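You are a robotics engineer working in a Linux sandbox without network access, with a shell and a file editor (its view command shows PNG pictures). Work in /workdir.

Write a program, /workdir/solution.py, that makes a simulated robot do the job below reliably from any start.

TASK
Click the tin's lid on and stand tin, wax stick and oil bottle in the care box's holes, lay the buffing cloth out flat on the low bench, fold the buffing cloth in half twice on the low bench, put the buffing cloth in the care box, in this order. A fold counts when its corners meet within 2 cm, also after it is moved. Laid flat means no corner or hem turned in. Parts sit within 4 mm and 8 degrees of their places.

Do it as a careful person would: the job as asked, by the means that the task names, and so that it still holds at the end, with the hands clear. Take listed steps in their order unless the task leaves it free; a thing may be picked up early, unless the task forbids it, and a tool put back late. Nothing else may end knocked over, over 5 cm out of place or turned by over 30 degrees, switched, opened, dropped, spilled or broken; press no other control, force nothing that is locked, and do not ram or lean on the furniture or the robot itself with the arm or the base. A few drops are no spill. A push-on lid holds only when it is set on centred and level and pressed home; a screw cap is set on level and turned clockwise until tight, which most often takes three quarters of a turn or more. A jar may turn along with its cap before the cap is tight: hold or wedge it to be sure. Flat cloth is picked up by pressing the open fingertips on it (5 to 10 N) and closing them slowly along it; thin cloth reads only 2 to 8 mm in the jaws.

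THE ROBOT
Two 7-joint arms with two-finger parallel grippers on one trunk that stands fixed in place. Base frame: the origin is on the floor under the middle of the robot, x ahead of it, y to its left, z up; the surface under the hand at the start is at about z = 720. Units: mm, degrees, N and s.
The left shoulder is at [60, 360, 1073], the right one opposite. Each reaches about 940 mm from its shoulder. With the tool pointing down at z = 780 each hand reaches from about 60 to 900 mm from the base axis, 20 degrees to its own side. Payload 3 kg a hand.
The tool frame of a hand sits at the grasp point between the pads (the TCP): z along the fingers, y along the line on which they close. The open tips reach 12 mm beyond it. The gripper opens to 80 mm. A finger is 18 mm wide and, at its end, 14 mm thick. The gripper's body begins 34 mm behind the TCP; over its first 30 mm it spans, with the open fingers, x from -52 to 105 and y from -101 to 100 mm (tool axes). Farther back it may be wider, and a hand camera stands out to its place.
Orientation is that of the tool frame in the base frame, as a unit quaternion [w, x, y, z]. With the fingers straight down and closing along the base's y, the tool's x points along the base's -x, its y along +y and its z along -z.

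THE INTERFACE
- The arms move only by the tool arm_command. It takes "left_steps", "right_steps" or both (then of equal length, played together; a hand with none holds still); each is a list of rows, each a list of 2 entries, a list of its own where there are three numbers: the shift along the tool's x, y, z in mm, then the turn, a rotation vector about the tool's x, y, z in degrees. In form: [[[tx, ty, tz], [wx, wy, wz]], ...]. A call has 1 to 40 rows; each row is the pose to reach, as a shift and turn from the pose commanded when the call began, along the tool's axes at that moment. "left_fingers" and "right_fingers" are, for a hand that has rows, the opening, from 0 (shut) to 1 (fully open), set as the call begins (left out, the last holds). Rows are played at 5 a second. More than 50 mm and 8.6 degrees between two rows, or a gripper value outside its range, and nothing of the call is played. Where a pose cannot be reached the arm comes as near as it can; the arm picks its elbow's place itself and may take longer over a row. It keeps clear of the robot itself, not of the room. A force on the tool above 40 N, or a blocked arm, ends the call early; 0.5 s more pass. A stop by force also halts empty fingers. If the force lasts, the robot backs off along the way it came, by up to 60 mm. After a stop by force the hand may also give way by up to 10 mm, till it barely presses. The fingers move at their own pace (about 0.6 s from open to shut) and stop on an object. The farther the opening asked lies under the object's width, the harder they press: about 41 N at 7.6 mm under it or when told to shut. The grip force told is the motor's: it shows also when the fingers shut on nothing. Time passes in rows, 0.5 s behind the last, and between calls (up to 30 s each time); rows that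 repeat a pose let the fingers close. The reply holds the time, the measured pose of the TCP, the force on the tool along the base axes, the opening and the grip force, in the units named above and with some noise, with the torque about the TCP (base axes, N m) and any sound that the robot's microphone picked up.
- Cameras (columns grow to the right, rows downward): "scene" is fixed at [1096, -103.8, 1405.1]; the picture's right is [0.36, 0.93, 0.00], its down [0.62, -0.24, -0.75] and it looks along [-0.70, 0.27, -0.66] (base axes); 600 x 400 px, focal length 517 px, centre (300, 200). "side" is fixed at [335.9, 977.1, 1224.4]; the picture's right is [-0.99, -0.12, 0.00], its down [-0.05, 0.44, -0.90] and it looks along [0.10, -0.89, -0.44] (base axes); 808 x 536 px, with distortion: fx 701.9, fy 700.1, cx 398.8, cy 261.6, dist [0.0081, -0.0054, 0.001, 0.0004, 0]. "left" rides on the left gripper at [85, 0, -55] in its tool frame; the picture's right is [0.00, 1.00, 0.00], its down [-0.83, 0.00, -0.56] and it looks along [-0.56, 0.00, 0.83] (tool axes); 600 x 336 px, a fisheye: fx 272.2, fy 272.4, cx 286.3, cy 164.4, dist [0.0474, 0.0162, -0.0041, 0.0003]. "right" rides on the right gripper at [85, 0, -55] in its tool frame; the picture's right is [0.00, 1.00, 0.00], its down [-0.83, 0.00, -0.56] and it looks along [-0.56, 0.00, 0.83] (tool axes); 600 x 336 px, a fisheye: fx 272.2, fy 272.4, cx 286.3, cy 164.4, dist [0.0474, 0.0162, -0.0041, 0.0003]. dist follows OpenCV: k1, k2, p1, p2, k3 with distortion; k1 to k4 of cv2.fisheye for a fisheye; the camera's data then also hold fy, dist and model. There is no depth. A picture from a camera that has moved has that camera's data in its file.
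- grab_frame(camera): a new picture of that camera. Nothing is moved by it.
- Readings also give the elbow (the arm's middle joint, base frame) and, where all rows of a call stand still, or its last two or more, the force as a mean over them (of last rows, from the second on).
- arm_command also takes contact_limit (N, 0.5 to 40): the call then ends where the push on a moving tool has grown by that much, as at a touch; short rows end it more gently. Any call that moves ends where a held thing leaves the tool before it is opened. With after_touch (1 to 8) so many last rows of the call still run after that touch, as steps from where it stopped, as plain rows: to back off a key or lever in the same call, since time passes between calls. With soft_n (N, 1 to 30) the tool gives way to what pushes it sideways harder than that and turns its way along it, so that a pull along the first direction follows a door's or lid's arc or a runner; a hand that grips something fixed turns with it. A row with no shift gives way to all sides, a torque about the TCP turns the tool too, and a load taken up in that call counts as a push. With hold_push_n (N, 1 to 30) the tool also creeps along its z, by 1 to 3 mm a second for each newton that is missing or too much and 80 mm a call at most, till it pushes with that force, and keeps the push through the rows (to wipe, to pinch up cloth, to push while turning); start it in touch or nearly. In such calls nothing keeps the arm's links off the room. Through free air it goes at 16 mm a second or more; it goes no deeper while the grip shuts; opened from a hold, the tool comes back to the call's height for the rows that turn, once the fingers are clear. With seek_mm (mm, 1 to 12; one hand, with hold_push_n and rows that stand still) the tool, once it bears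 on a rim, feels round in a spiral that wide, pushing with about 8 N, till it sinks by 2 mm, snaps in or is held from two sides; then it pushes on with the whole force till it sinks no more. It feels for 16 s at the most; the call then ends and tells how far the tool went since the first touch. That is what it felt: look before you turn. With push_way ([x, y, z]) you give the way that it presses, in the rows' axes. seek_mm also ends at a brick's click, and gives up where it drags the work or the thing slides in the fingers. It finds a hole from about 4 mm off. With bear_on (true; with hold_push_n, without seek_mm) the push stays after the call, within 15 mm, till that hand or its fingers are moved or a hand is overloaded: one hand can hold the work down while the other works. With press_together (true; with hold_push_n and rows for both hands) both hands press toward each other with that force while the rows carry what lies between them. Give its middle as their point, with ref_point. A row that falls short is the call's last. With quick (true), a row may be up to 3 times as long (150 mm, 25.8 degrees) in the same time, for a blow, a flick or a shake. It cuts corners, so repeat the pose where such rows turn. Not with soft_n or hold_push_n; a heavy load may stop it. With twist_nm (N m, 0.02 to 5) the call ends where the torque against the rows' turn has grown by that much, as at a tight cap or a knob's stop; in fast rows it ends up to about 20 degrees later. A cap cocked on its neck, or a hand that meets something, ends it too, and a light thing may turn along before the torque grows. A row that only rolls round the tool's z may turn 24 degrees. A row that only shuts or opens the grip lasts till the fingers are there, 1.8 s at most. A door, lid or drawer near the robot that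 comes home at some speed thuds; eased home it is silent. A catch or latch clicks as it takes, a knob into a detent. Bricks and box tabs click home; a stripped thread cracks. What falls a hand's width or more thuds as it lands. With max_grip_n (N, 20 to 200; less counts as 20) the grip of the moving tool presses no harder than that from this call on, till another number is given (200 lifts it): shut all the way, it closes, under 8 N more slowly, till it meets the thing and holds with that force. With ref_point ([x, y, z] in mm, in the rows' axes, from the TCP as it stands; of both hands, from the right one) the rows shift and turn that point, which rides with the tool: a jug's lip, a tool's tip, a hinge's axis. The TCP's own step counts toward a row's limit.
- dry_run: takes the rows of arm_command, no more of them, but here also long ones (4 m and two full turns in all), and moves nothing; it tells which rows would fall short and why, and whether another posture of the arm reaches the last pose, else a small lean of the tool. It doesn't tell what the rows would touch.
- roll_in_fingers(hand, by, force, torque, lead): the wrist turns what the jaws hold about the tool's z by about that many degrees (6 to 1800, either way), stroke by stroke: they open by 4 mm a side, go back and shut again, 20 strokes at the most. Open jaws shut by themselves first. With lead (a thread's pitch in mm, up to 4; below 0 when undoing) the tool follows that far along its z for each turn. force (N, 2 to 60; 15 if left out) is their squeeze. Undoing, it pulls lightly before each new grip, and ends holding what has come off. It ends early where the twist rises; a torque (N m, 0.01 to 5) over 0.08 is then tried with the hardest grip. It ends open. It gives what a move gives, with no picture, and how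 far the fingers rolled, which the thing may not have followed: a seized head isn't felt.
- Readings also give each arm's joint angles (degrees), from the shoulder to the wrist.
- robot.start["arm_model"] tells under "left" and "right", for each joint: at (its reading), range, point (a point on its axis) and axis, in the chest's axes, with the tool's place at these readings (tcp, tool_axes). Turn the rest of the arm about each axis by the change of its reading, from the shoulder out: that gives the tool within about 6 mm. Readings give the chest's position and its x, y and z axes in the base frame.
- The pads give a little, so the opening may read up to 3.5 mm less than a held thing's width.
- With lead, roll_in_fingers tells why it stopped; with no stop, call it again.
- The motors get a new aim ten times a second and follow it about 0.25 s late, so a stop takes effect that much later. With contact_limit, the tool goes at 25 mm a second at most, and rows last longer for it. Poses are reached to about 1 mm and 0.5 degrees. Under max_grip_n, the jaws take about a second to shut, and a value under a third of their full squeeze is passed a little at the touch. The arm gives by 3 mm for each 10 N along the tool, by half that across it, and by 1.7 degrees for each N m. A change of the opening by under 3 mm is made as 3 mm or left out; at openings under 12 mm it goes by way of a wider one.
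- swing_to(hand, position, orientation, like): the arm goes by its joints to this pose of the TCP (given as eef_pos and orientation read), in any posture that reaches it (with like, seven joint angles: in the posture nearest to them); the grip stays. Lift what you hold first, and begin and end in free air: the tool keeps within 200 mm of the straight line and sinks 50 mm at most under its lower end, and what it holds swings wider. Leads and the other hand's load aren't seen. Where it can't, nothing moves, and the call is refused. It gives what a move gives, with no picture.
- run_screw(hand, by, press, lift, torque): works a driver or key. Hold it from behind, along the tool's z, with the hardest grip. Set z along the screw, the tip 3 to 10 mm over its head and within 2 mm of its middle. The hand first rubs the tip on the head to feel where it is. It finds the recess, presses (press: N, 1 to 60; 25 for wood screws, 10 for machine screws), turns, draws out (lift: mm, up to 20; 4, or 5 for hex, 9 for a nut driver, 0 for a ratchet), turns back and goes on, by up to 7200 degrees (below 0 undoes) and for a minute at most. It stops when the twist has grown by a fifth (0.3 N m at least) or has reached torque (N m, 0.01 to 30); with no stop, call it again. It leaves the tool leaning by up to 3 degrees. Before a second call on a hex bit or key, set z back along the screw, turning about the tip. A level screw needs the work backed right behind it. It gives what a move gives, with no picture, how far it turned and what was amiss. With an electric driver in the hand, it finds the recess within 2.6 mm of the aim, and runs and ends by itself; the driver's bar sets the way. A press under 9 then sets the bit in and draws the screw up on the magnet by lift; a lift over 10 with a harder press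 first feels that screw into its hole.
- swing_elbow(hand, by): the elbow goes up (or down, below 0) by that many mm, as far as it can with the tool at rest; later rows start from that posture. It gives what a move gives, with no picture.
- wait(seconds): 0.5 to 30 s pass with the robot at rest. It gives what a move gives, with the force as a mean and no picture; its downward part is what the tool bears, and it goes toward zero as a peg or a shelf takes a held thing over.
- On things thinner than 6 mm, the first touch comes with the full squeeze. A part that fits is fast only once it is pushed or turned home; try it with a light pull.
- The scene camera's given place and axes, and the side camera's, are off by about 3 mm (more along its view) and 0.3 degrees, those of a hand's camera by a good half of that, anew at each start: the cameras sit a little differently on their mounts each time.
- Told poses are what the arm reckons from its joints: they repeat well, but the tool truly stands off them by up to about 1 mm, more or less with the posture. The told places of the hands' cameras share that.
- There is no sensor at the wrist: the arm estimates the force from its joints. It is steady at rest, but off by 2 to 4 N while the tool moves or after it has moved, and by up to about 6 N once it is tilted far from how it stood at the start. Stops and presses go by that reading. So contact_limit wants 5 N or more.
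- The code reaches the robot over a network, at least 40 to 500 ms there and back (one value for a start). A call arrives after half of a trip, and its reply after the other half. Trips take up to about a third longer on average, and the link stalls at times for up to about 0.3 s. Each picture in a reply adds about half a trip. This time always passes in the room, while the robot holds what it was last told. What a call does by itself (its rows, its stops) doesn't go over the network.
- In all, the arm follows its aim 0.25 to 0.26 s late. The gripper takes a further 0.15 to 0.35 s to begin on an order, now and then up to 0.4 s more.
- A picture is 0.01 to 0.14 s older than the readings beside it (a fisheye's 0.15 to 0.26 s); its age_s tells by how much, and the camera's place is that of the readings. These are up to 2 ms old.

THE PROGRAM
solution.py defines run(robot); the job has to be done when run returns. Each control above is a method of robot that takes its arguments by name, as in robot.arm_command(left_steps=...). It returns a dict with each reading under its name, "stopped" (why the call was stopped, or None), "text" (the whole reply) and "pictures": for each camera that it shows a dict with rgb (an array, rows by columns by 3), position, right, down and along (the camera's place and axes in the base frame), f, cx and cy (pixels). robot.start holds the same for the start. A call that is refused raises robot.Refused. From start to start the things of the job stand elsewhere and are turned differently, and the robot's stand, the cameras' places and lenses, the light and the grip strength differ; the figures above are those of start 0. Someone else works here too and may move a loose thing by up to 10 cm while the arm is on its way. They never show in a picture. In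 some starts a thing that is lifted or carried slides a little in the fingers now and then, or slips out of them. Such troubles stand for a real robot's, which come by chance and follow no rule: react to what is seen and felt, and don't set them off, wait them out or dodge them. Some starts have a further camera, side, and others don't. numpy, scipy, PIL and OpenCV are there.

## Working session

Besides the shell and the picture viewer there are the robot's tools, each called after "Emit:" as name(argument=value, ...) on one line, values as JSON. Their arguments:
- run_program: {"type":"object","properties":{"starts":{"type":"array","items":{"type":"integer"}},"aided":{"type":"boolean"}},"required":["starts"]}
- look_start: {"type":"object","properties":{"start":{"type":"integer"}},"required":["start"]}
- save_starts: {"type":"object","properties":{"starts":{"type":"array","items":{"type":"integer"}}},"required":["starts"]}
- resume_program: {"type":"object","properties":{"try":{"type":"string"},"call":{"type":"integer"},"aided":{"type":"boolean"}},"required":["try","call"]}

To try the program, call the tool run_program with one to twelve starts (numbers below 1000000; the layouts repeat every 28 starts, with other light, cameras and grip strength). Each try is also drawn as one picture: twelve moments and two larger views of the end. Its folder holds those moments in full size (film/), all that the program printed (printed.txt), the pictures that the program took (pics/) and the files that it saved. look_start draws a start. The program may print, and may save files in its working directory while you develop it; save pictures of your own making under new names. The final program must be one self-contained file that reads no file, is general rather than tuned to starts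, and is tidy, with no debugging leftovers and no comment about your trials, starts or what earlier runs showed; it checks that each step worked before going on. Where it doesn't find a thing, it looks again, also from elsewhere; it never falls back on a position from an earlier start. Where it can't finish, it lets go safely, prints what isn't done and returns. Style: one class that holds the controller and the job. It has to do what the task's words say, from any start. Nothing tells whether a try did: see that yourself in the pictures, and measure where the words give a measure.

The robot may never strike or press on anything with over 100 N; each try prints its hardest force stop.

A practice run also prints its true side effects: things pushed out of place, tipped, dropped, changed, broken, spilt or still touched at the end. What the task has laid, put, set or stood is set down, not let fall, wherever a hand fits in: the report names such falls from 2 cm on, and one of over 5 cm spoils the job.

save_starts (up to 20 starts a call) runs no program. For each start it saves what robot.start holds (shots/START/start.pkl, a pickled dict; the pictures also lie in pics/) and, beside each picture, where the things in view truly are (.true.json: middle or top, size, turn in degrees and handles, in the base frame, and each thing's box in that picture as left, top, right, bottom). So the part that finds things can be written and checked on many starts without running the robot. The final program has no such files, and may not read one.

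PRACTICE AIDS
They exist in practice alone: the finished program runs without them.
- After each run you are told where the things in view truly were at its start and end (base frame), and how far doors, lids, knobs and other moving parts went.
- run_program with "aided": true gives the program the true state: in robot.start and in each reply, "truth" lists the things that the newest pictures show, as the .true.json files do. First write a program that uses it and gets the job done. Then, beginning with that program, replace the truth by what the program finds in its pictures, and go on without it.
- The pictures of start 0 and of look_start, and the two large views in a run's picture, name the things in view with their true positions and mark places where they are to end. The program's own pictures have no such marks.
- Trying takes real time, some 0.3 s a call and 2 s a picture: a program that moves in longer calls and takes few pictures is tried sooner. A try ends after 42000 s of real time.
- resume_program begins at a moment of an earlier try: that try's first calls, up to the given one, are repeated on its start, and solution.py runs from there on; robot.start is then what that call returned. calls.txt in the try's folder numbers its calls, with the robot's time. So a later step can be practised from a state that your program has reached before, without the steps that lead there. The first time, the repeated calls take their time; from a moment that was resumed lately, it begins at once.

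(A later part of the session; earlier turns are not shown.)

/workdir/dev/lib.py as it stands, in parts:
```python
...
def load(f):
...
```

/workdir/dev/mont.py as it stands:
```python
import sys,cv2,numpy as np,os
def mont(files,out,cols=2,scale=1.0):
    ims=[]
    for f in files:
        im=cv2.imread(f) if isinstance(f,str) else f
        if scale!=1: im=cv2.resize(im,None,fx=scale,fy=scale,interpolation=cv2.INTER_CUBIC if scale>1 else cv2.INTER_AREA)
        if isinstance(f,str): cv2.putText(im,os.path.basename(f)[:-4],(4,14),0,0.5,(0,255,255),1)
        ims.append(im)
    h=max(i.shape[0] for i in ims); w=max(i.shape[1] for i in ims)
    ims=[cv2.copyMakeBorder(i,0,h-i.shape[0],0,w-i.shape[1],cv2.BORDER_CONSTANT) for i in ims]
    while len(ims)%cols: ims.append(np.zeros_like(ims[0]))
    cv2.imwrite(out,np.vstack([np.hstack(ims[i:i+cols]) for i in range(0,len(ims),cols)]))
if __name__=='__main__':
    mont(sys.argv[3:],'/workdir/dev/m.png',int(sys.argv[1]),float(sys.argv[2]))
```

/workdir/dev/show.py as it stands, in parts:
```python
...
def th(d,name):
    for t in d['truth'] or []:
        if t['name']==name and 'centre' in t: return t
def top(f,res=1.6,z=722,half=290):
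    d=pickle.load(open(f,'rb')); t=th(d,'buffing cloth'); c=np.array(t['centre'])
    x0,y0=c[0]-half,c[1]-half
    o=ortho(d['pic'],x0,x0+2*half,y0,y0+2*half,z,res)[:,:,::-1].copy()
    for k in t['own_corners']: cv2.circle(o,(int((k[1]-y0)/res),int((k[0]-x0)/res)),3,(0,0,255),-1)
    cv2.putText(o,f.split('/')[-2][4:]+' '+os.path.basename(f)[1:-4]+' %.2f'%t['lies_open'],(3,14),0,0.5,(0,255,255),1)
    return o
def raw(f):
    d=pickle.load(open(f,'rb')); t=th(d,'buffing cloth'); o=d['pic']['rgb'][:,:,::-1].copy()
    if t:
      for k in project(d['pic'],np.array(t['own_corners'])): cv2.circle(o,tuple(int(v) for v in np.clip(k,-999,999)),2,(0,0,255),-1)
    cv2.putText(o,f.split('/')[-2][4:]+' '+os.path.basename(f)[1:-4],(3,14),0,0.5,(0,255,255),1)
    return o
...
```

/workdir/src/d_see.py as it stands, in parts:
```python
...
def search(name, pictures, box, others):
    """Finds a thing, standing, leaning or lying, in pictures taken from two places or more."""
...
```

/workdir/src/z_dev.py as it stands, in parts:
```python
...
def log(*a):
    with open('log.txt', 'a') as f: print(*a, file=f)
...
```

```bash
cd /workdir && cat dev/show.py dev/rawm.py dev/pin.py; ls runs/011_start90 | tr '\n' ' ' | cut -c1-2500; grep -n -E "sheet area|cloth \[\[" runs/011_start90/log.txt | head -60 | cut -c1-150
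```

```text
import sys,pickle,glob,os; sys.path.insert(0,'/workdir/dev')
import numpy as np,cv2
from base1 import ortho,project
from mont import mont
def th(d,name):
    for t in d['truth'] or []:
        if t['name']==name and 'centre' in t: return t
def top(f,res=1.6,z=722,half=290):
    d=pickle.load(open(f,'rb')); t=th(d,'buffing cloth'); c=np.array(t['centre'])
    x0,y0=c[0]-half,c[1]-half
    o=ortho(d['pic'],x0,x0+2*half,y0,y0+2*half,z,res)[:,:,::-1].copy()
    for k in t['own_corners']: cv2.circle(o,(int((k[1]-y0)/res),int((k[0]-x0)/res)),3,(0,0,255),-1)
    cv2.putText(o,f.split('/')[-2][4:]+' '+os.path.basename(f)[1:-4]+' %.2f'%t['lies_open'],(3,14),0,0.5,(0,255,255),1)
    return o
def raw(f):
    d=pickle.load(open(f,'rb')); t=th(d,'buffing cloth'); o=d['pic']['rgb'][:,:,::-1].copy()
    if t:
      for k in project(d['pic'],np.array(t['own_corners'])): cv2.circle(o,tuple(int(v) for v in np.clip(k,-999,999)),2,(0,0,255),-1)
    cv2.putText(o,f.split('/')[-2][4:]+' '+os.path.basename(f)[1:-4],(3,14),0,0.5,(0,255,255),1)
    return o
if __name__=='__main__':
    mode,cols,sc=sys.argv[1],int(sys.argv[2]),float(sys.argv[3])
    mont([top(f,sc) if mode=='top' else raw(f) for f in sys.argv[4:]],'/workdir/dev/m.png',cols,1 if mode=='top' else sc)
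import sys,pickle,cv2,os; sys.path.insert(0,'/workdir/dev')
from mont import mont
ims=[]
for f in sys.argv[3:]:
    o=pickle.load(open(f,'rb'))['pic']['rgb'][:,:,::-1].copy(); cv2.putText(o,f.split('/')[-2][4:]+' '+os.path.basename(f)[1:-4],(3,14),0,0.5,(0,255,255),1); ims.append(o)
mont(ims,'/workdir/dev/m.png',int(sys.argv[1]),float(sys.argv[2]))
exec(open('/workdir/dev/lib.py').read())
import re
R=sys.argv[1]; rows=[]
for d in sorted(glob.glob(f'runs/{R}_start*')):
    fs=sorted(glob.glob(d+'/p*_take_corners.pkl')); D=[pickle.load(open(f,'rb')) for f in fs]
    prev={}
    for f,x in zip(fs,D):
        L=x['last']; h='left' if np.linalg.norm(x['pic']['position']-L['left_eef_pos'])<110 else 'right'
        t=th(x,'buffing cloth'); 
        if not t: continue
        p=np.array(L[h+'_eef_pos']); q=L[h+'_orientation']; A=Rotation.from_quat(q[1:]+q[:1]).as_matrix(); K=np.array(t['own_corners'])
        if p[2]>780: prev[h]=K; continue
        k=np.linalg.norm(prev[h]-p,axis=1).argmin(); along=-unit(at(A[:,0],0)); y=unit(at(A[:,1],0)); y*=1 if h=='left' else -1
        y=-y if (np.mean(K,0)-p)@y<0 else y
        r0=p-prev[h][k]; mv=K[k]-prev[h][k]; other=np.sort(np.linalg.norm(prev[h]-p,axis=1))[1]
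        rows.append((round(r0@along),round(r0@y),h[0],L[h+'_opening'],round(mv@along),round(mv@y),round(mv[2]),round(p[2],1),round(other),d[-2:],os.path.basename(f)[1:4]))
for r in sorted(rows,key=lambda r:(r[1]//3,r[0])): print('a%d b%d %s op%.1f mv(%d,%d,%d) z%.1f o%d %s:%s'%r,end=' | ')
print(len(rows),sum(r[3]>0.7 for r in rows))
calls.txt film film.png log.txt p003_overlook.pkl p005_find_box.pkl p007_find_box.pkl p009_find_box.pkl p014_survey.pkl p017_survey.pkl p020_survey.pkl p024_pick.pkl p036_survey.pkl p039_survey.pkl p042_survey.pkl p045_pick.pkl p052_close_tin.pkl p061_stow.pkl p069_stow.pkl p073_pick.pkl p080_stow.pkl p087_stow.pkl p090_pick.pkl p097_stow.pkl p104_stow.pkl p106_overlook.pkl p108_find_box.pkl p110_find_box.pkl p112_find_box.pkl p114_overlook.pkl p116_overlook.pkl p124_catch_lowest_corner.pkl p127_catch_lowest_corner.pkl p129_catch_lowest_corner.pkl p131_catch_lowest_corner.pkl p140_take_next_corner.pkl p142_take_hems.pkl p147_take_hems.pkl p157_overlook.pkl p159_overlook.pkl p161_take_hems.pkl p162_take_hems.pkl p167_take_hems.pkl p168_take_hems.pkl p176_overlook.pkl p178_overlook.pkl p180_take_hems.pkl p181_take_hems.pkl p186_take_hems.pkl p187_take_hems.pkl p198_overlook.pkl p200_overlook.pkl p202_take_hems.pkl p203_take_hems.pkl p208_take_hems.pkl p209_take_hems.pkl p217_overlook.pkl p219_overlook.pkl p221_take_hems.pkl p222_take_hems.pkl p227_take_hems.pkl p228_take_hems.pkl p236_overlook.pkl p238_overlook.pkl p240_take_hems.pkl p241_take_hems.pkl p246_take_hems.pkl p247_take_hems.pkl p260_overlook.pkl p262_overlook.pkl p264_take_hems.pkl p265_take_hems.pkl p270_take_hems.pkl p271_take_hems.pkl p279_overlook.pkl p281_overlook.pkl p283_take_hems.pkl p284_take_hems.pkl p289_take_hems.pkl p290_take_hems.pkl p298_overlook.pkl p300_overlook.pkl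 p302_take_hems.pkl p303_take_hems.pkl p308_take_hems.pkl p309_take_hems.pkl p318_overlook.pkl p320_overlook.pkl p322_take_hems.pkl p323_take_hems.pkl p328_take_hems.pkl p329_take_hems.pkl p337_overlook.pkl p339_overlook.pkl p341_take_hems.pkl p342_take_hems.pkl p347_take_hems.pkl p348_take_hems.pkl p358_overlook.pkl p360_overlook.pkl p362_take_hems.pkl p363_take_hems.pkl p368_take_hems.pkl p369_take_hems.pkl pics printed.txt solution.py 
137:     cloth [[448, 430, 721], [479, 295, 721], [560, 192, 721], [391, 324, 721]] top 777.0 open 0.25
140:     cloth [[448, 430, 721], [479, 295, 721], [560, 192, 721], [391, 324, 721]] top 777.0 open 0.25
141:  sheet area 0.24 [270.  52. 266.  99.] stray 73
153:     cloth [[493, 360, 1364], [441, 347, 1135], [507, 290, 1015], [397, 315, 1194]] top 1420.0 open 0.08
158:     cloth [[493, 360, 1344], [440, 347, 1115], [506, 291, 995], [396, 314, 1175]] top 1400.0 open 0.08
161:     cloth [[493, 360, 1344], [440, 347, 1115], [506, 290, 995], [396, 315, 1175]] top 1400.0 open 0.08
164:     cloth [[493, 360, 1344], [440, 347, 1115], [506, 290, 995], [396, 314, 1175]] top 1400.0 open 0.08
177:     cloth [[401, 558, 722], [579, 395, 721], [410, 164, 765], [420, 371, 721]] top 781.0 open 0.4
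182:     cloth [[401, 558, 722], [579, 395, 721], [410, 164, 765], [420, 371, 721]] top 781.0 open 0.4
189:     cloth [[419, 557, 722], [564, 407, 721], [410, 164, 765], [420, 371, 721]] top 780.0 open 0.38
206:     cloth [[444, 513, 732], [709, 511, 724], [669, 169, 739], [455, 171, 721]] top 745.0 open 0.73
209:     cloth [[444, 513, 732], [709, 511, 724], [669, 169, 739], [455, 171, 721]] top 745.0 open 0.73
210:  sheet area 0.73 [342. 260. 350. 234.] stray 17
216:     cloth [[444, 513, 732], [709, 511, 724], [669, 169, 739], [455, 171, 721]] top 745.0 open 0.73
219:     cloth [[444, 513, 732], [709, 511, 724], [669, 169, 739], [455, 171, 721]] top 745.0 open 0.73
230:     cloth [[466, 518, 725], [670, 514, 732], [656, 170, 743], [481, 174, 724]] top 753.0 open 0.68
232:     cloth [[466, 518, 725], [670, 514, 732], [657, 170, 743], [481, 174, 724]] top 753.0 open 0.68
246:     cloth [[374, 506, 721], [711, 512, 721], [713, 163, 721], [391, 180, 721]] top 743.0 open 0.91
249:     cloth [[374, 506, 721], [711, 512, 721], [713, 163, 721], [391, 180, 721]] top 743.0 open 0.91
250:  sheet area 0.92 [338. 330. 344. 320.] stray 14
256:     cloth [[374, 506, 721], [711, 512, 721], [713, 163, 721], [391, 180, 721]] top 743.0 open 0.91
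259:     cloth [[374, 506, 721], [711, 512, 721], [713, 163, 721], [391, 180, 721]] top 743.0 open 0.91
270:     cloth [[402, 511, 725], [700, 514, 721], [707, 161, 721], [413, 188, 723]] top 754.0 open 0.87
272:     cloth [[402, 511, 725], [700, 514, 721], [707, 161, 721], [413, 189, 723]] top 754.0 open 0.87
290:     cloth [[691, 508, 723], [445, 490, 721], [455, 141, 727], [685, 183, 722]] top 750.0 open 0.8
293:     cloth [[691, 508, 723], [445, 490, 721], [455, 141, 727], [685, 183, 722]] top 750.0 open 0.8
294:  sheet area 0.80 [344. 279. 358. 272.] stray 7
300:     cloth [[691, 508, 723], [445, 490, 721], [455, 141, 727], [685, 183, 722]] top 750.0 open 0.8
303:     cloth [[691, 508, 723], [445, 490, 721], [455, 141, 727], [685, 183, 722]] top 750.0 open 0.8
314:     cloth [[677, 510, 723], [466, 490, 721], [475, 140, 721], [672, 185, 722]] top 748.0 open 0.74
316:     cloth [[677, 510, 723], [466, 490, 721], [475, 140, 721], [672, 185, 722]] top 748.0 open 0.74
330:     cloth [[712, 520, 721], [378, 517, 721], [373, 165, 721], [704, 184, 730]] top 735.0 open 0.92
333:     cloth [[712, 520, 721], [378, 517, 721], [373, 165, 721], [704, 184, 730]] top 735.0 open 0.92
334:  sheet area 0.95 [346. 326. 342. 322.] stray 12
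340:     cloth [[712, 520, 721], [378, 517, 721], [373, 165, 721], [704, 184, 730]] top 735.0 open 0.92
343:     cloth [[712, 520, 721], [378, 517, 721], [373, 165, 721], [704, 184, 730]] top 735.0 open 0.92
354:     cloth [[696, 527, 721], [403, 515, 725], [397, 166, 724], [695, 187, 730]] top 753.0 open 0.87
356:     cloth [[696, 527, 721], [403, 515, 725], [397, 166, 724], [695, 187, 730]] top 753.0 open 0.87
370:     cloth [[697, 534, 721], [379, 517, 721], [376, 166, 721], [706, 194, 730]] top 741.0 open 0.92
373:     cloth [[697, 534, 721], [379, 517, 721], [376, 166, 721], [706, 194, 730]] top 741.0 open 0.92
374:  sheet area 0.93 [346. 314. 340. 327.] stray 11
380:     cloth [[697, 534, 721], [379, 517, 721], [376, 166, 721], [706, 194, 730]] top 741.0 open 0.92
383:     cloth [[697, 534, 721], [379, 517, 721], [376, 166, 721], [706, 194, 730]] top 741.0 open 0.92
394:     cloth [[697, 534, 721], [404, 517, 725], [401, 169, 725], [705, 193, 730]] top 753.0 open 0.9
396:     cloth [[697, 534, 721], [404, 517, 725], [401, 170, 725], [705, 193, 730]] top 753.0 open 0.9
426:     cloth [[715, 518, 721], [381, 517, 721], [381, 164, 721], [706, 179, 730]] top 741.0 open 0.93
429:     cloth [[715, 518, 721], [381, 517, 721], [381, 164, 721], [706, 179, 730]] top 741.0 open 0.93
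430:  sheet area 0.95 [348. 328. 344. 318.] stray 11
436:     cloth [[715, 518, 721], [381, 517, 721], [381, 164, 721], [706, 179, 730]] top 741.0 open 0.93
439:     cloth [[715, 518, 721], [381, 517, 721], [381, 164, 721], [706, 179, 730]] top 741.0 open 0.93
450:     cloth [[715, 518, 721], [407, 517, 724], [406, 165, 723], [706, 179, 730]] top 752.0 open 0.89
452:     cloth [[715, 518, 721], [407, 517, 724], [406, 165, 724], [706, 179, 730]] top 753.0 open 0.89
466:     cloth [[714, 517, 721], [381, 517, 721], [381, 163, 721], [705, 178, 730]] top 742.0 open 0.95
469:     cloth [[714, 517, 721], [381, 517, 721], [381, 163, 721], [705, 178, 730]] top 742.0 open 0.95
470:  sheet area 0.95 [348. 326. 344. 314.] stray 13
476:     cloth [[714, 517, 721], [381, 517, 721], [381, 163, 721], [705, 178, 730]] top 742.0 open 0.95
479:     cloth [[714, 517, 721], [381, 517, 721], [381, 163, 721], [705, 178, 730]] top 742.0 open 0.95
490:     cloth [[714, 517, 721], [408, 516, 724], [405, 164, 725], [705, 178, 730]] top 752.0 open 0.91
492:     cloth [[714, 517, 721], [408, 516, 724], [405, 164, 725], [705, 178, 730]] top 752.0 open 0.91
506:     cloth [[716, 517, 721], [373, 508, 721], [368, 172, 721], [706, 177, 730]] top 741.0 open 0.93
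```

```bash
cd /workdir && R=runs/011_start90; python dev/show.py top 4 1.3 $R/p157_overlook.pkl $R/p176_overlook.pkl $R/p198_overlook.pkl $R/p217_overlook.pkl $R/p236_overlook.pkl $R/p260_overlook.pkl $R/p279_overlook.pkl $R/p298_overlook.pkl
```

```text
(no output)
```

View /workdir/dev/m.png

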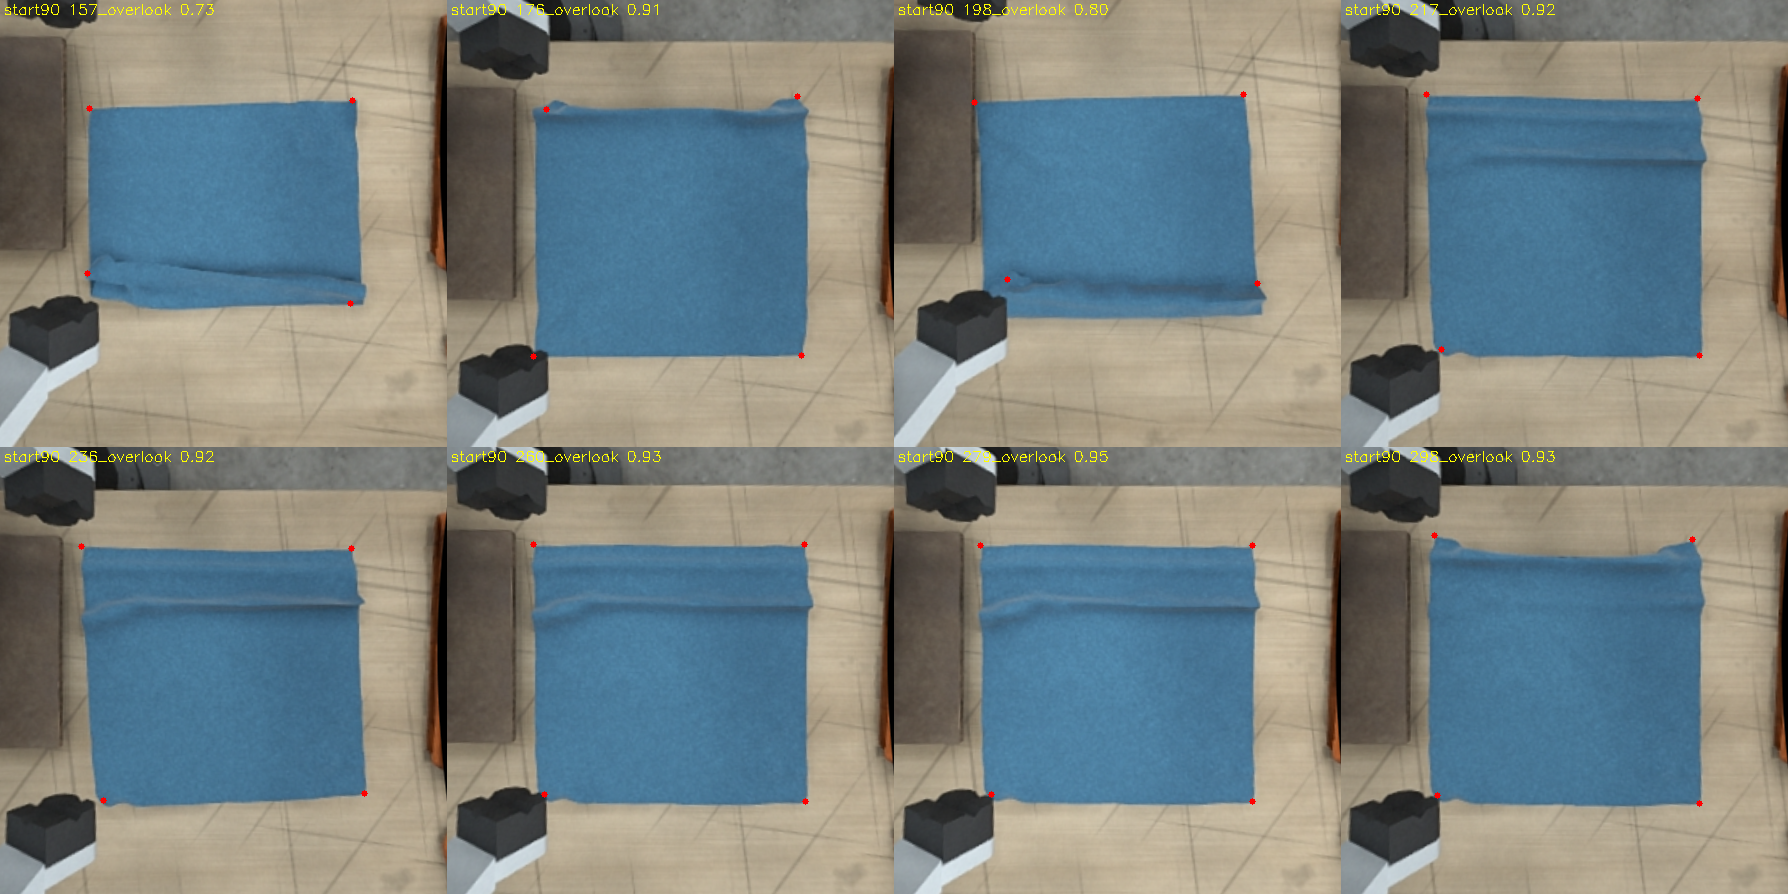

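```bash
cd /workdir && cat > dev/sheets.py <<'E'
import re,sys,glob,os
# prints picture files of the first overlook for each 'sheet area' line of a run dir, with the last action
def sheets(d):
    out=[];last=[];act=''
    for l in open(d+'/log.txt'):
        m=re.match(r'\s+#(\d+) picture left overlook',l)
        if m: last.append(int(m.group(1)))
        if 'sheet area' in l or 'folded' in l: out.append((f'{d}/p{last[-2]:03d}_overlook.pkl',l.strip()))
    return out
if __name__=='__main__':
    d=sys.argv[1]; idx=[int(i) for i in sys.argv[2:]]
    s=sheets(d); print(' '.join(s[i][0] for i in (idx or range(len(s)))))
E
python dev/show.py top 5 1.6 $(python dev/sheets.py runs/011_start85 2 3 5 7 8) $(python dev/sheets.py runs/011_start86 1 2 6 8 10) $(python dev/sheets.py runs/011_start93 1 2 3 4 5) $(python dev/sheets.py runs/011_start92 2 3 4 6 9)
```

```text
(no output)
```

View /workdir/dev/m.png

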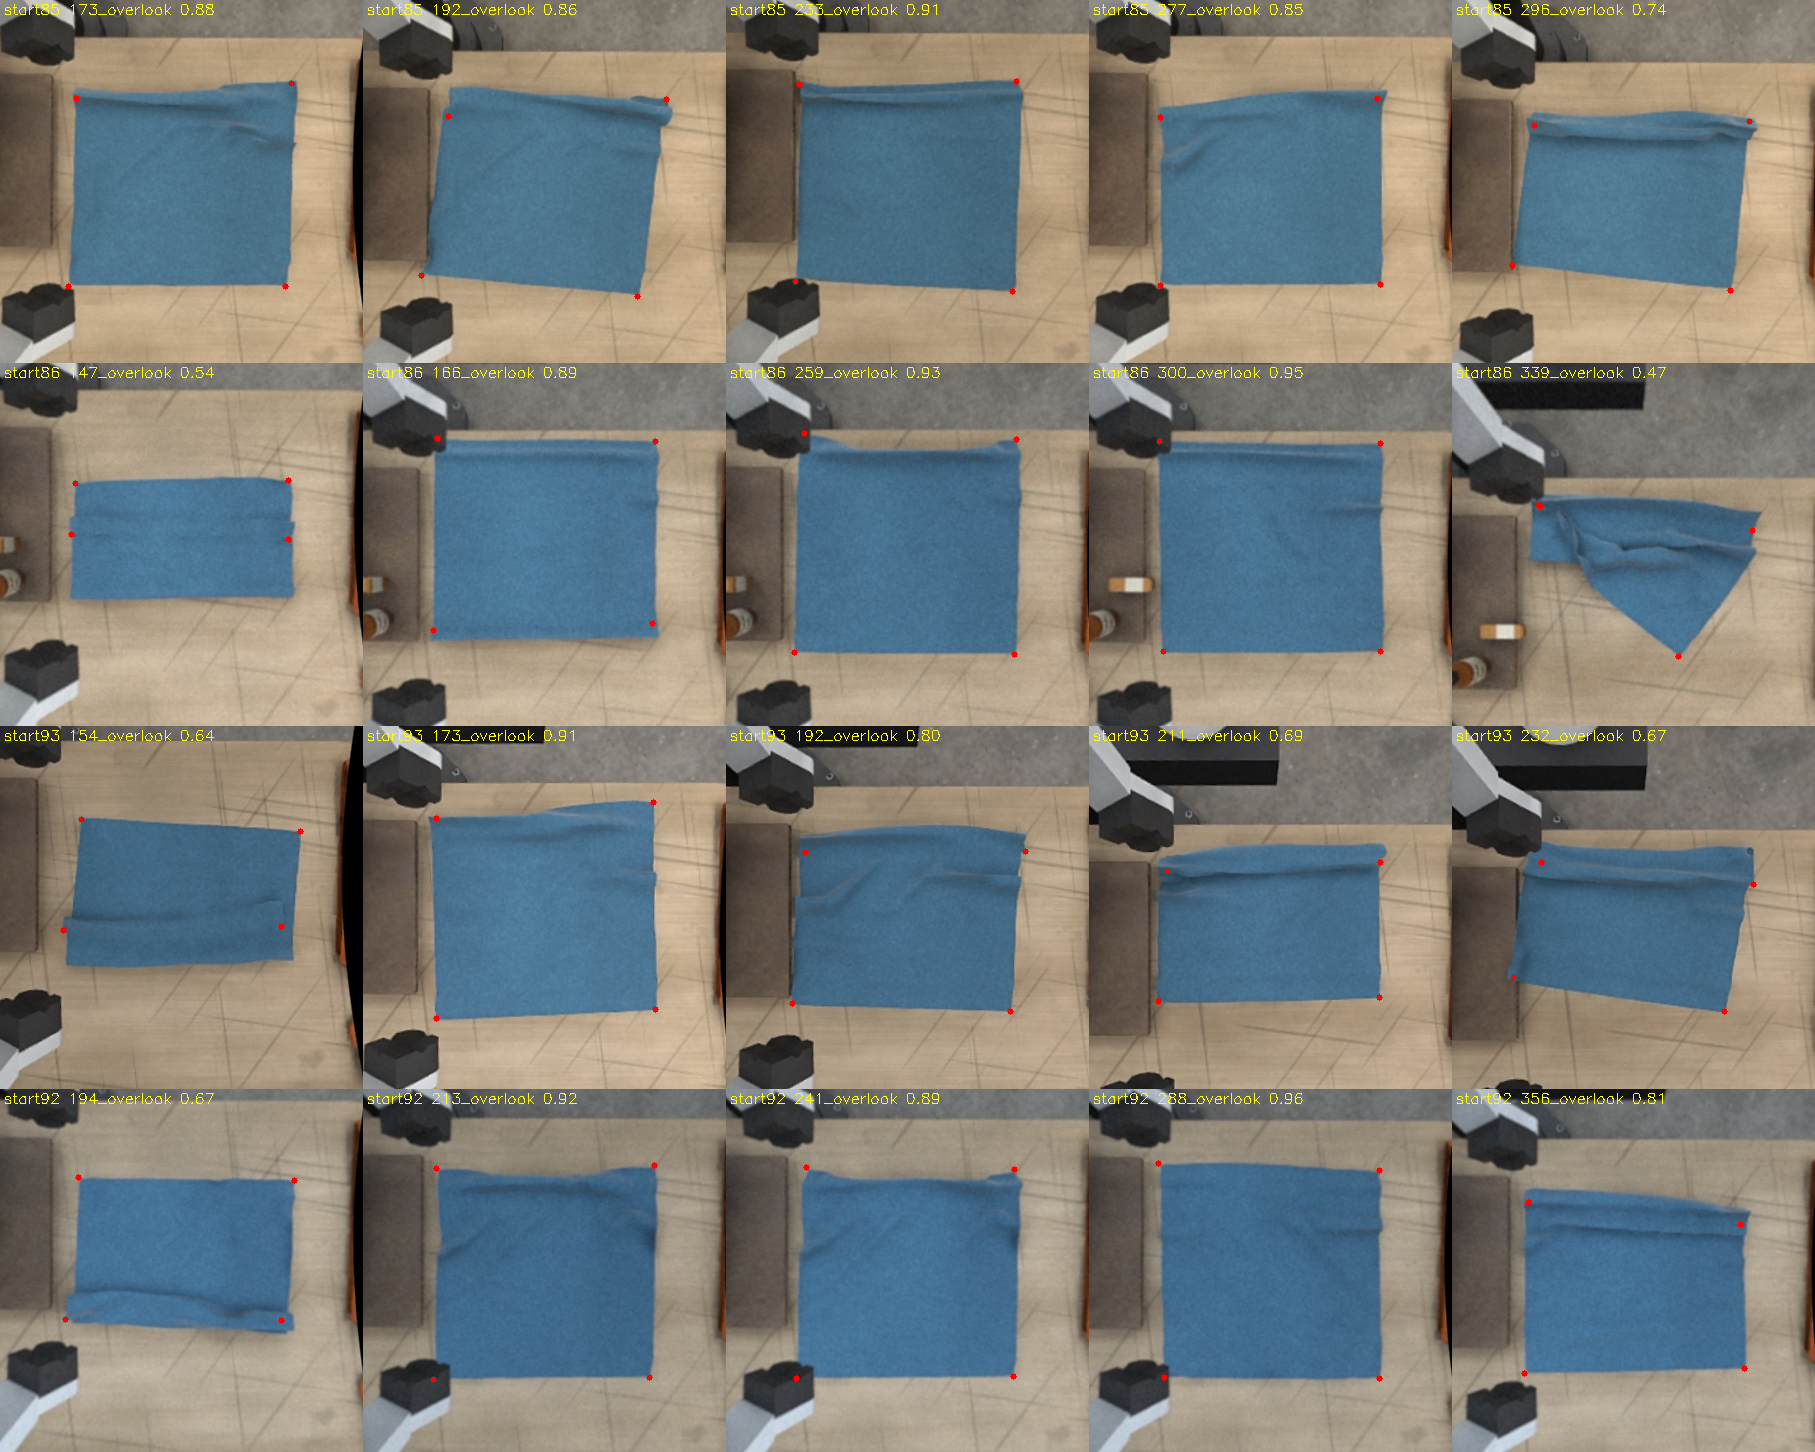

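```bash
cd /workdir && cat > dev/apex.py <<'E'
import re,sys,glob,os
sys.path.insert(0,'/workdir/dev')
import show,cv2,numpy as np,pickle
from mont import mont
ims=[]
for d in sys.argv[3:]:
    L=open(d+'/log.txt').read().split('\n'); n=0
    for i,l in enumerate(L):
        m=re.match(r'\s+#(\d+) picture left take_next_corner',l)
        if m and n<int(os.environ.get('N',9)):
            n+=1
            f=f'{d}/p{int(m.group(1)):03d}_take_next_corner.pkl'; o=show.top(f,float(sys.argv[2]),half=260)
            rest=L[i:]; ap=next(x for x in rest if 'apex' in x); nx=next((x for x in rest if 'sheet area' in x),'')
            op=[re.search(r' op ([\d.]+)',x).group(1) for x in rest[:16] if ' l t=' in x and 'n=2  at' in x][:1]
            cv2.putText(o,' '.join(ap.split()[-3:])+' op'+''.join(op)+' >'+nx[12:17],(3,o.shape[0]-6),0,0.45,(0,0,0),1); ims.append(o)
mont(ims,'/workdir/dev/m.png',int(sys.argv[1]),1)
E
N=3 python dev/apex.py 6 1.7 runs/011_start{84,87,94,88,95,92,85,86,89,90,91,93}
```

```text
(no output)
```

View /workdir/dev/m.png

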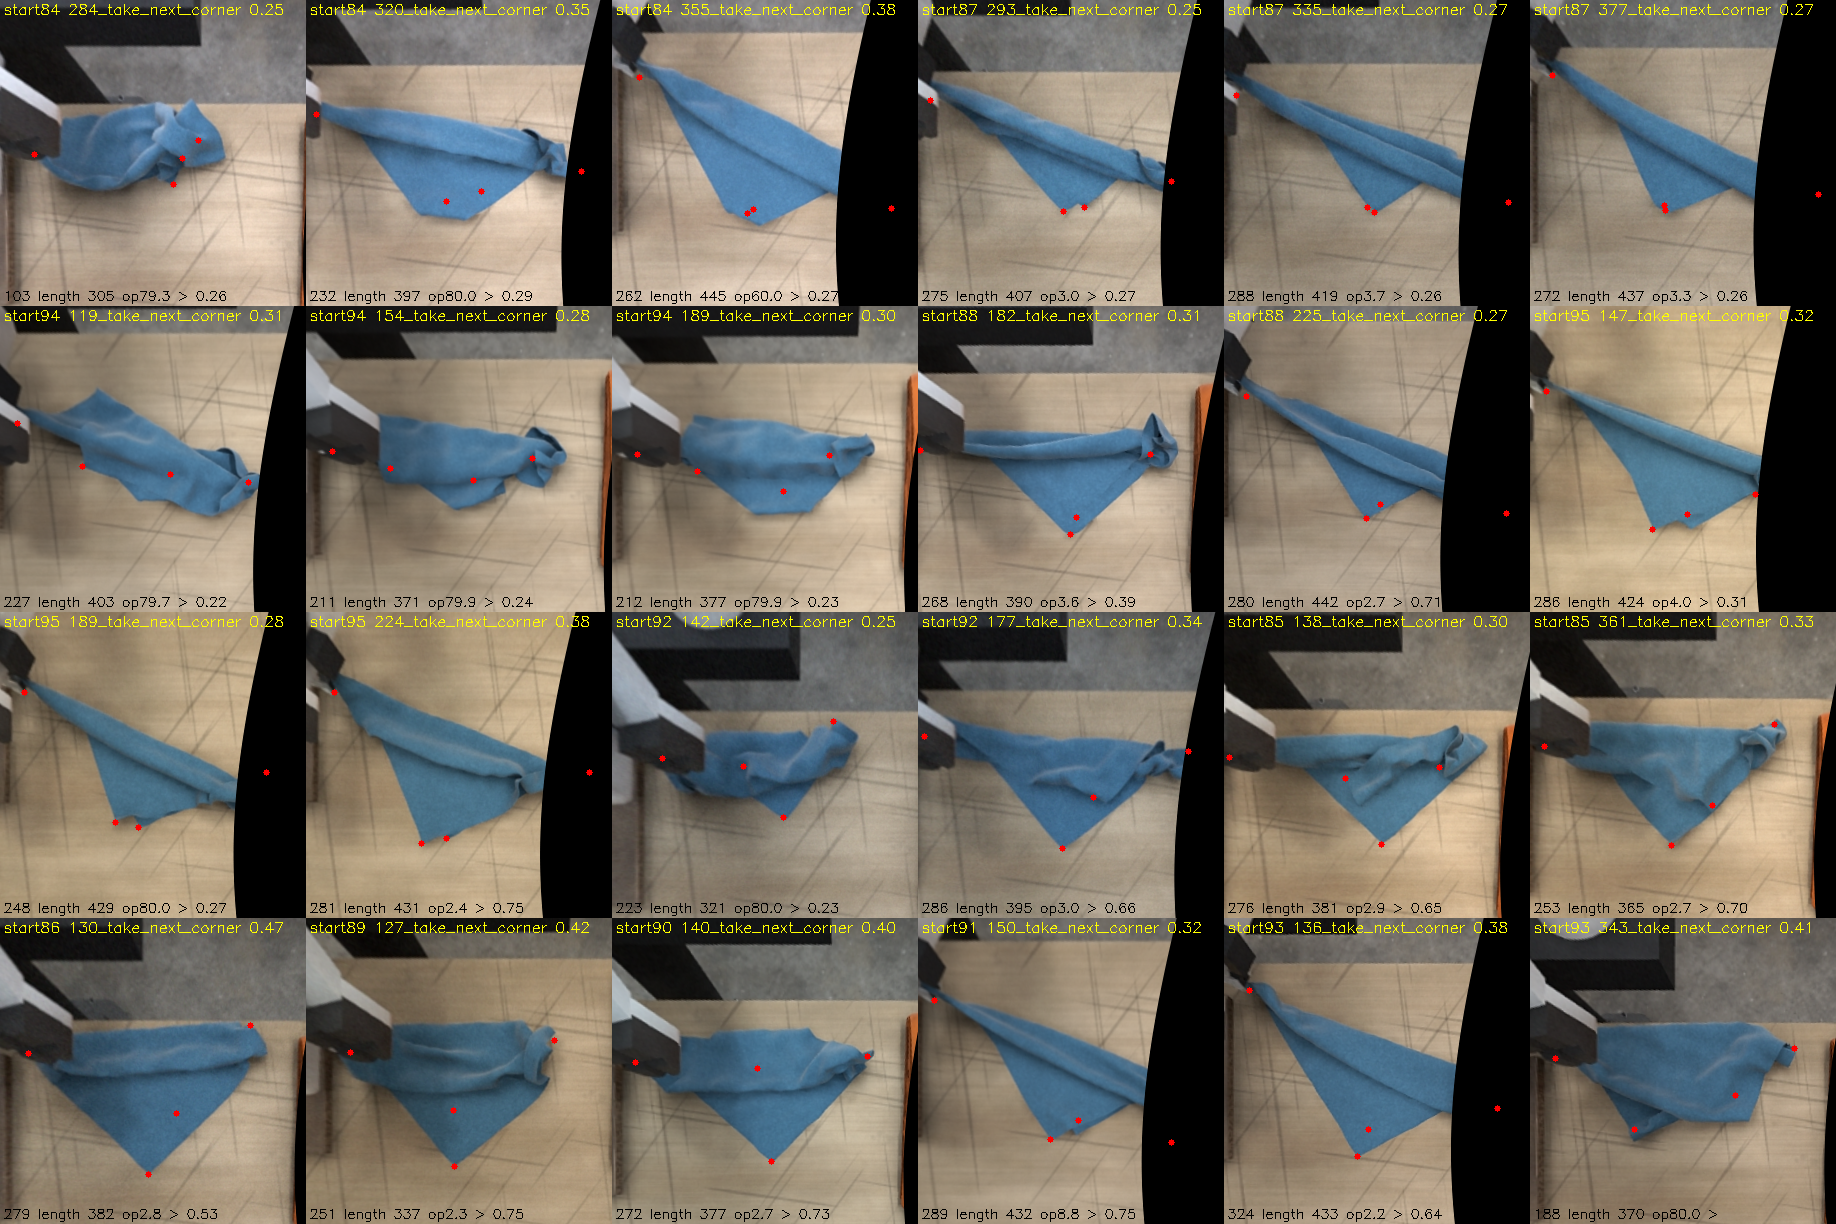

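```bash
cd /workdir && cat > dev/hang.py <<'E'
import re,sys,glob,os
sys.path.insert(0,'/workdir/dev')
import show,cv2,numpy as np,pickle
from mont import mont
ims=[]
for d in sys.argv[3:]:
    fs=sorted(glob.glob(d+'/p*_catch_lowest_corner.pkl')); n=0; last=-99
    for f in fs:
        k=int(os.path.basename(f)[1:4])
        if k-last>15 and n<int(os.environ.get('N',9)):
            n+=1; o=show.raw(f)[:,170:430]; D=pickle.load(open(f,'rb')); K=np.array(show.th(D,'buffing cloth')['own_corners']); i=K[:,2].argmin()
            cv2.putText(o,d[-2:]+' %d BD %.0f low %.0f'%(k,np.linalg.norm(K[(i+1)%4]-K[(i+3)%4]),1400-K[i,2]),(3,14),0,0.5,(0,255,255),1); ims.append(o)
        last=k
mont(ims,'/workdir/dev/m.png',int(sys.argv[1]),float(sys.argv[2]))
E
N=3 python dev/hang.py 7 1 runs/011_start{84,87,94,88,95,92,85,86,89,90,91,93}
```

```text
(no output)
```

View /workdir/dev/m.png

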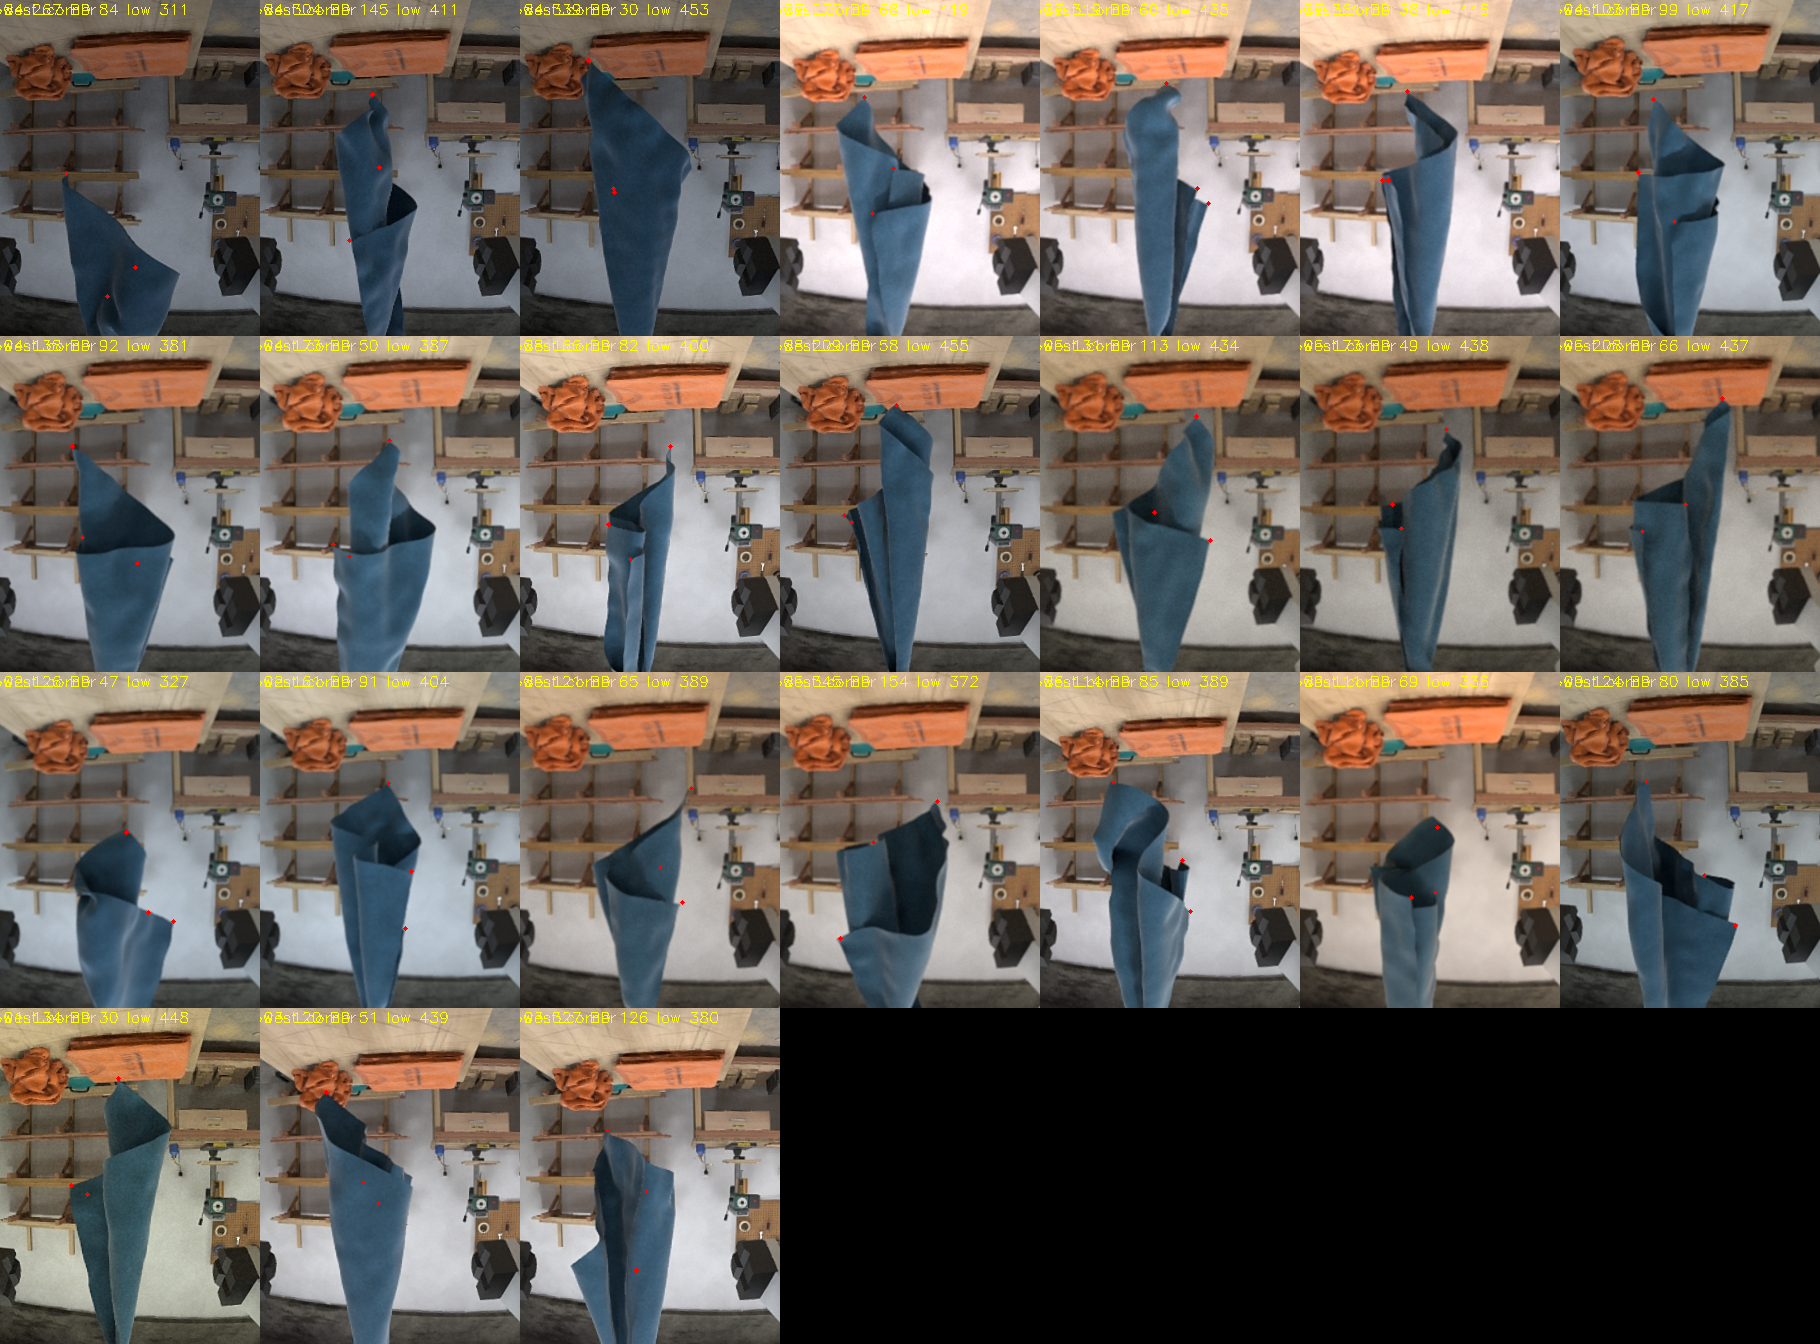

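```bash
cd /workdir && R=runs/011_start90; python dev/show.py raw 3 1 $R/p161_take_hems.pkl $R/p167_take_hems.pkl $R/p180_take_hems.pkl $R/p186_take_hems.pkl $R/p202_take_hems.pkl $R/p208_take_hems.pkl $R/p221_take_hems.pkl $R/p227_take_hems.pkl $R/p322_take_hems.pkl $R/p341_take_hems.pkl $R/p342_take_hems.pkl $R/p303_take_hems.pkl; sed -n '215,245p' $R/log.txt | cut -c1-170
```

```text
  #161 picture right take_hems 
     cloth [[444, 513, 732], [709, 511, 724], [669, 169, 739], [455, 171, 721]] top 745.0 open 0.73
    corner [454. 168.] angle 97 [1.  1.8]
  #162 picture left take_hems 
     cloth [[444, 513, 732], [709, 511, 724], [669, 169, 739], [455, 171, 721]] top 745.0 open 0.73
    corner [445. 508.] angle 98 [2.  2.1]
  #163 r t=308.5 rt=1451 n=4  at [480. 184. 740.] err [-1.5  0.7 -0.2] 0.3 F [-1.  0.  0.] op 40.3 J [40, 54, 14, 90, -18, 39, -30]  
  #163 l t=308.5 rt=1451 n=4  at [473. 494. 741.] err [-0.5 -0.2  0.7] 0.1 F [-0.  2. -1.] op 39.9 J [-4, 28, -9, 145, 27, 9, -126]  
  #164 r t=310.8 rt=1469 n=7 hold_p at [481. 185. 734.] err [-0.2  1.3 -6.2] 0.5 F [-2. -1. 14.] op 40.3 J [40, 54, 14, 89, -18, 38, -30]  
  #164 l t=310.8 rt=1469 n=7 hold_p at [473. 494. 734.] err [-0.3 -0.4 -6.2] 0.1 F [2. 0. 6.] op 39.9 J [-5, 29, -8, 144, 28, 8, -127]  
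  #165 r t=312.2 rt=1482 n=2 hold_p at [482. 185. 734.] err [1.2 0.5 0.6] 0.3 F [-0.  0.  1.] op 5.7 J [40, 54, 14, 89, -18, 39, -30] stopped in row 1 (left hand): the fo
  #165 l t=312.2 rt=1482 n=2 hold_p at [474. 494. 734.] err [ 0.8  0.  -0.2] 0.3 F [-1.  1.  5.] op 19.8 J [-4, 29, -8, 144, 28, 8, -127] stopped in row 1 (left hand): th
  #166 r t=313.5 rt=1494 n=2  at [482. 185. 751.] err [-0.9  0.  -1. ] 0.0 F [ 1.  1. -1.] op 3.0 J [40, 52, 14, 90, -18, 40, -30]  
  #166 l t=313.5 rt=1494 n=2  at [474. 494. 751.] err [-0.5  0.4 -0.9] 0.2 F [-0.  0. -2.] op 2.7 J [-2, 26, -11, 145, 26, 10, -125]  
  #167 picture right take_hems 
     cloth [[466, 518, 725], [670, 514, 732], [656, 170, 743], [481, 174, 724]] top 753.0 open 0.68
  #168 picture left take_hems 
     cloth [[466, 518, 725], [670, 514, 732], [657, 170, 743], [481, 174, 724]] top 753.0 open 0.68
  #169 l t=318.4 rt=1540 n=15  at [ 757.  502. 1053.] err [ 0.4  0.9 -1. ] 0.3 F [-1. -0. -1.] op 2.7 J [4, 32, -22, 77, 12, 72, -108]  
  #169 r t=318.4 rt=1540 n=15  at [ 756.  177. 1053.] err [-0.5 -0.3 -1.2] 0.2 F [-0. -0. -1.] op 2.7 J [29, 53, 15, 54, -16, 41, -46]  
  #170 r t=323.9 rt=1587 n=23  at [409. 178. 737.] err [-1.   0.9  0.2] 0.2 F [0. 1. 1.] op 3.0 J [43, 48, 14, 102, -20, 32, -20]  
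  #170 l t=323.9 rt=1587 n=23  at [410. 501. 738.] err [ 0.3 -0.3  0.6] 0.4 F [-1. -2.  2.] op 2.7 J [-12, 25, -3, 154, 34, 2, -138]  
  #171 l t=325.8 rt=1603 n=5 hold_p at [410. 501. 734.] err [ 0.2 -0.3 -2.9] 0.4 F [-1. -2.  4.] op 2.7 J [-13, 25, -2, 153, 34, 2, -138]  
  #171 r t=325.8 rt=1603 n=5 hold_p at [410. 178. 734.] err [-0.5  1.1 -2.7] 0.3 F [-0.  1.  7.] op 3.0 J [43, 48, 14, 102, -20, 32, -20]  
  #172 l t=328.8 rt=1625 n=2  at [410. 500. 735.] err [ 0.2 -0.7  0.6] 0.2 F [ 0.  0. -1.] op 39.5 J [-12, 25, -2, 153, 34, 2, -138]  
  #172 r t=328.8 rt=1625 n=2  at [409. 179. 735.] err [-0.1  0.7  0.8] 0.0 F [ 0. -1. -0.] op 39.9 J [43, 48, 14, 102, -20, 32, -20]  
  #173 l t=330.4 rt=1635 n=4  at [410. 502. 803.] err [-0.3  0.8 -1.5] 0.1 F [-0. -0. -2.] op 39.5 J [3, 11, -21, 158, 19, 12, -126]  
  #173 r t=330.4 rt=1635 n=4  at [409. 177. 802.] err [-0.2 -1.5 -2.8] 0.3 F [ 0.  1. -2.] op 39.9 J [41, 40, 17, 105, -18, 38, -22]  
  #174 r t=333.4 rt=1641 n=11  at [ 430. -148. 1020.] err [-0.1  0.9 -0.5] 0.2 F [-1.  2. -1.] op 39.9 J [18, -18, 12, 145, 5, 52, -54]  
  #175 l t=336.5 rt=1649 n=11  at [ 520.  271. 1094.] err [-0.3 -1.7 -2.7] 0.2 F [ 1.  0. -1.] op 79.4 J [35, -8, -12, 125, -33, 80, -55]  
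  #176 picture left overlook 
```

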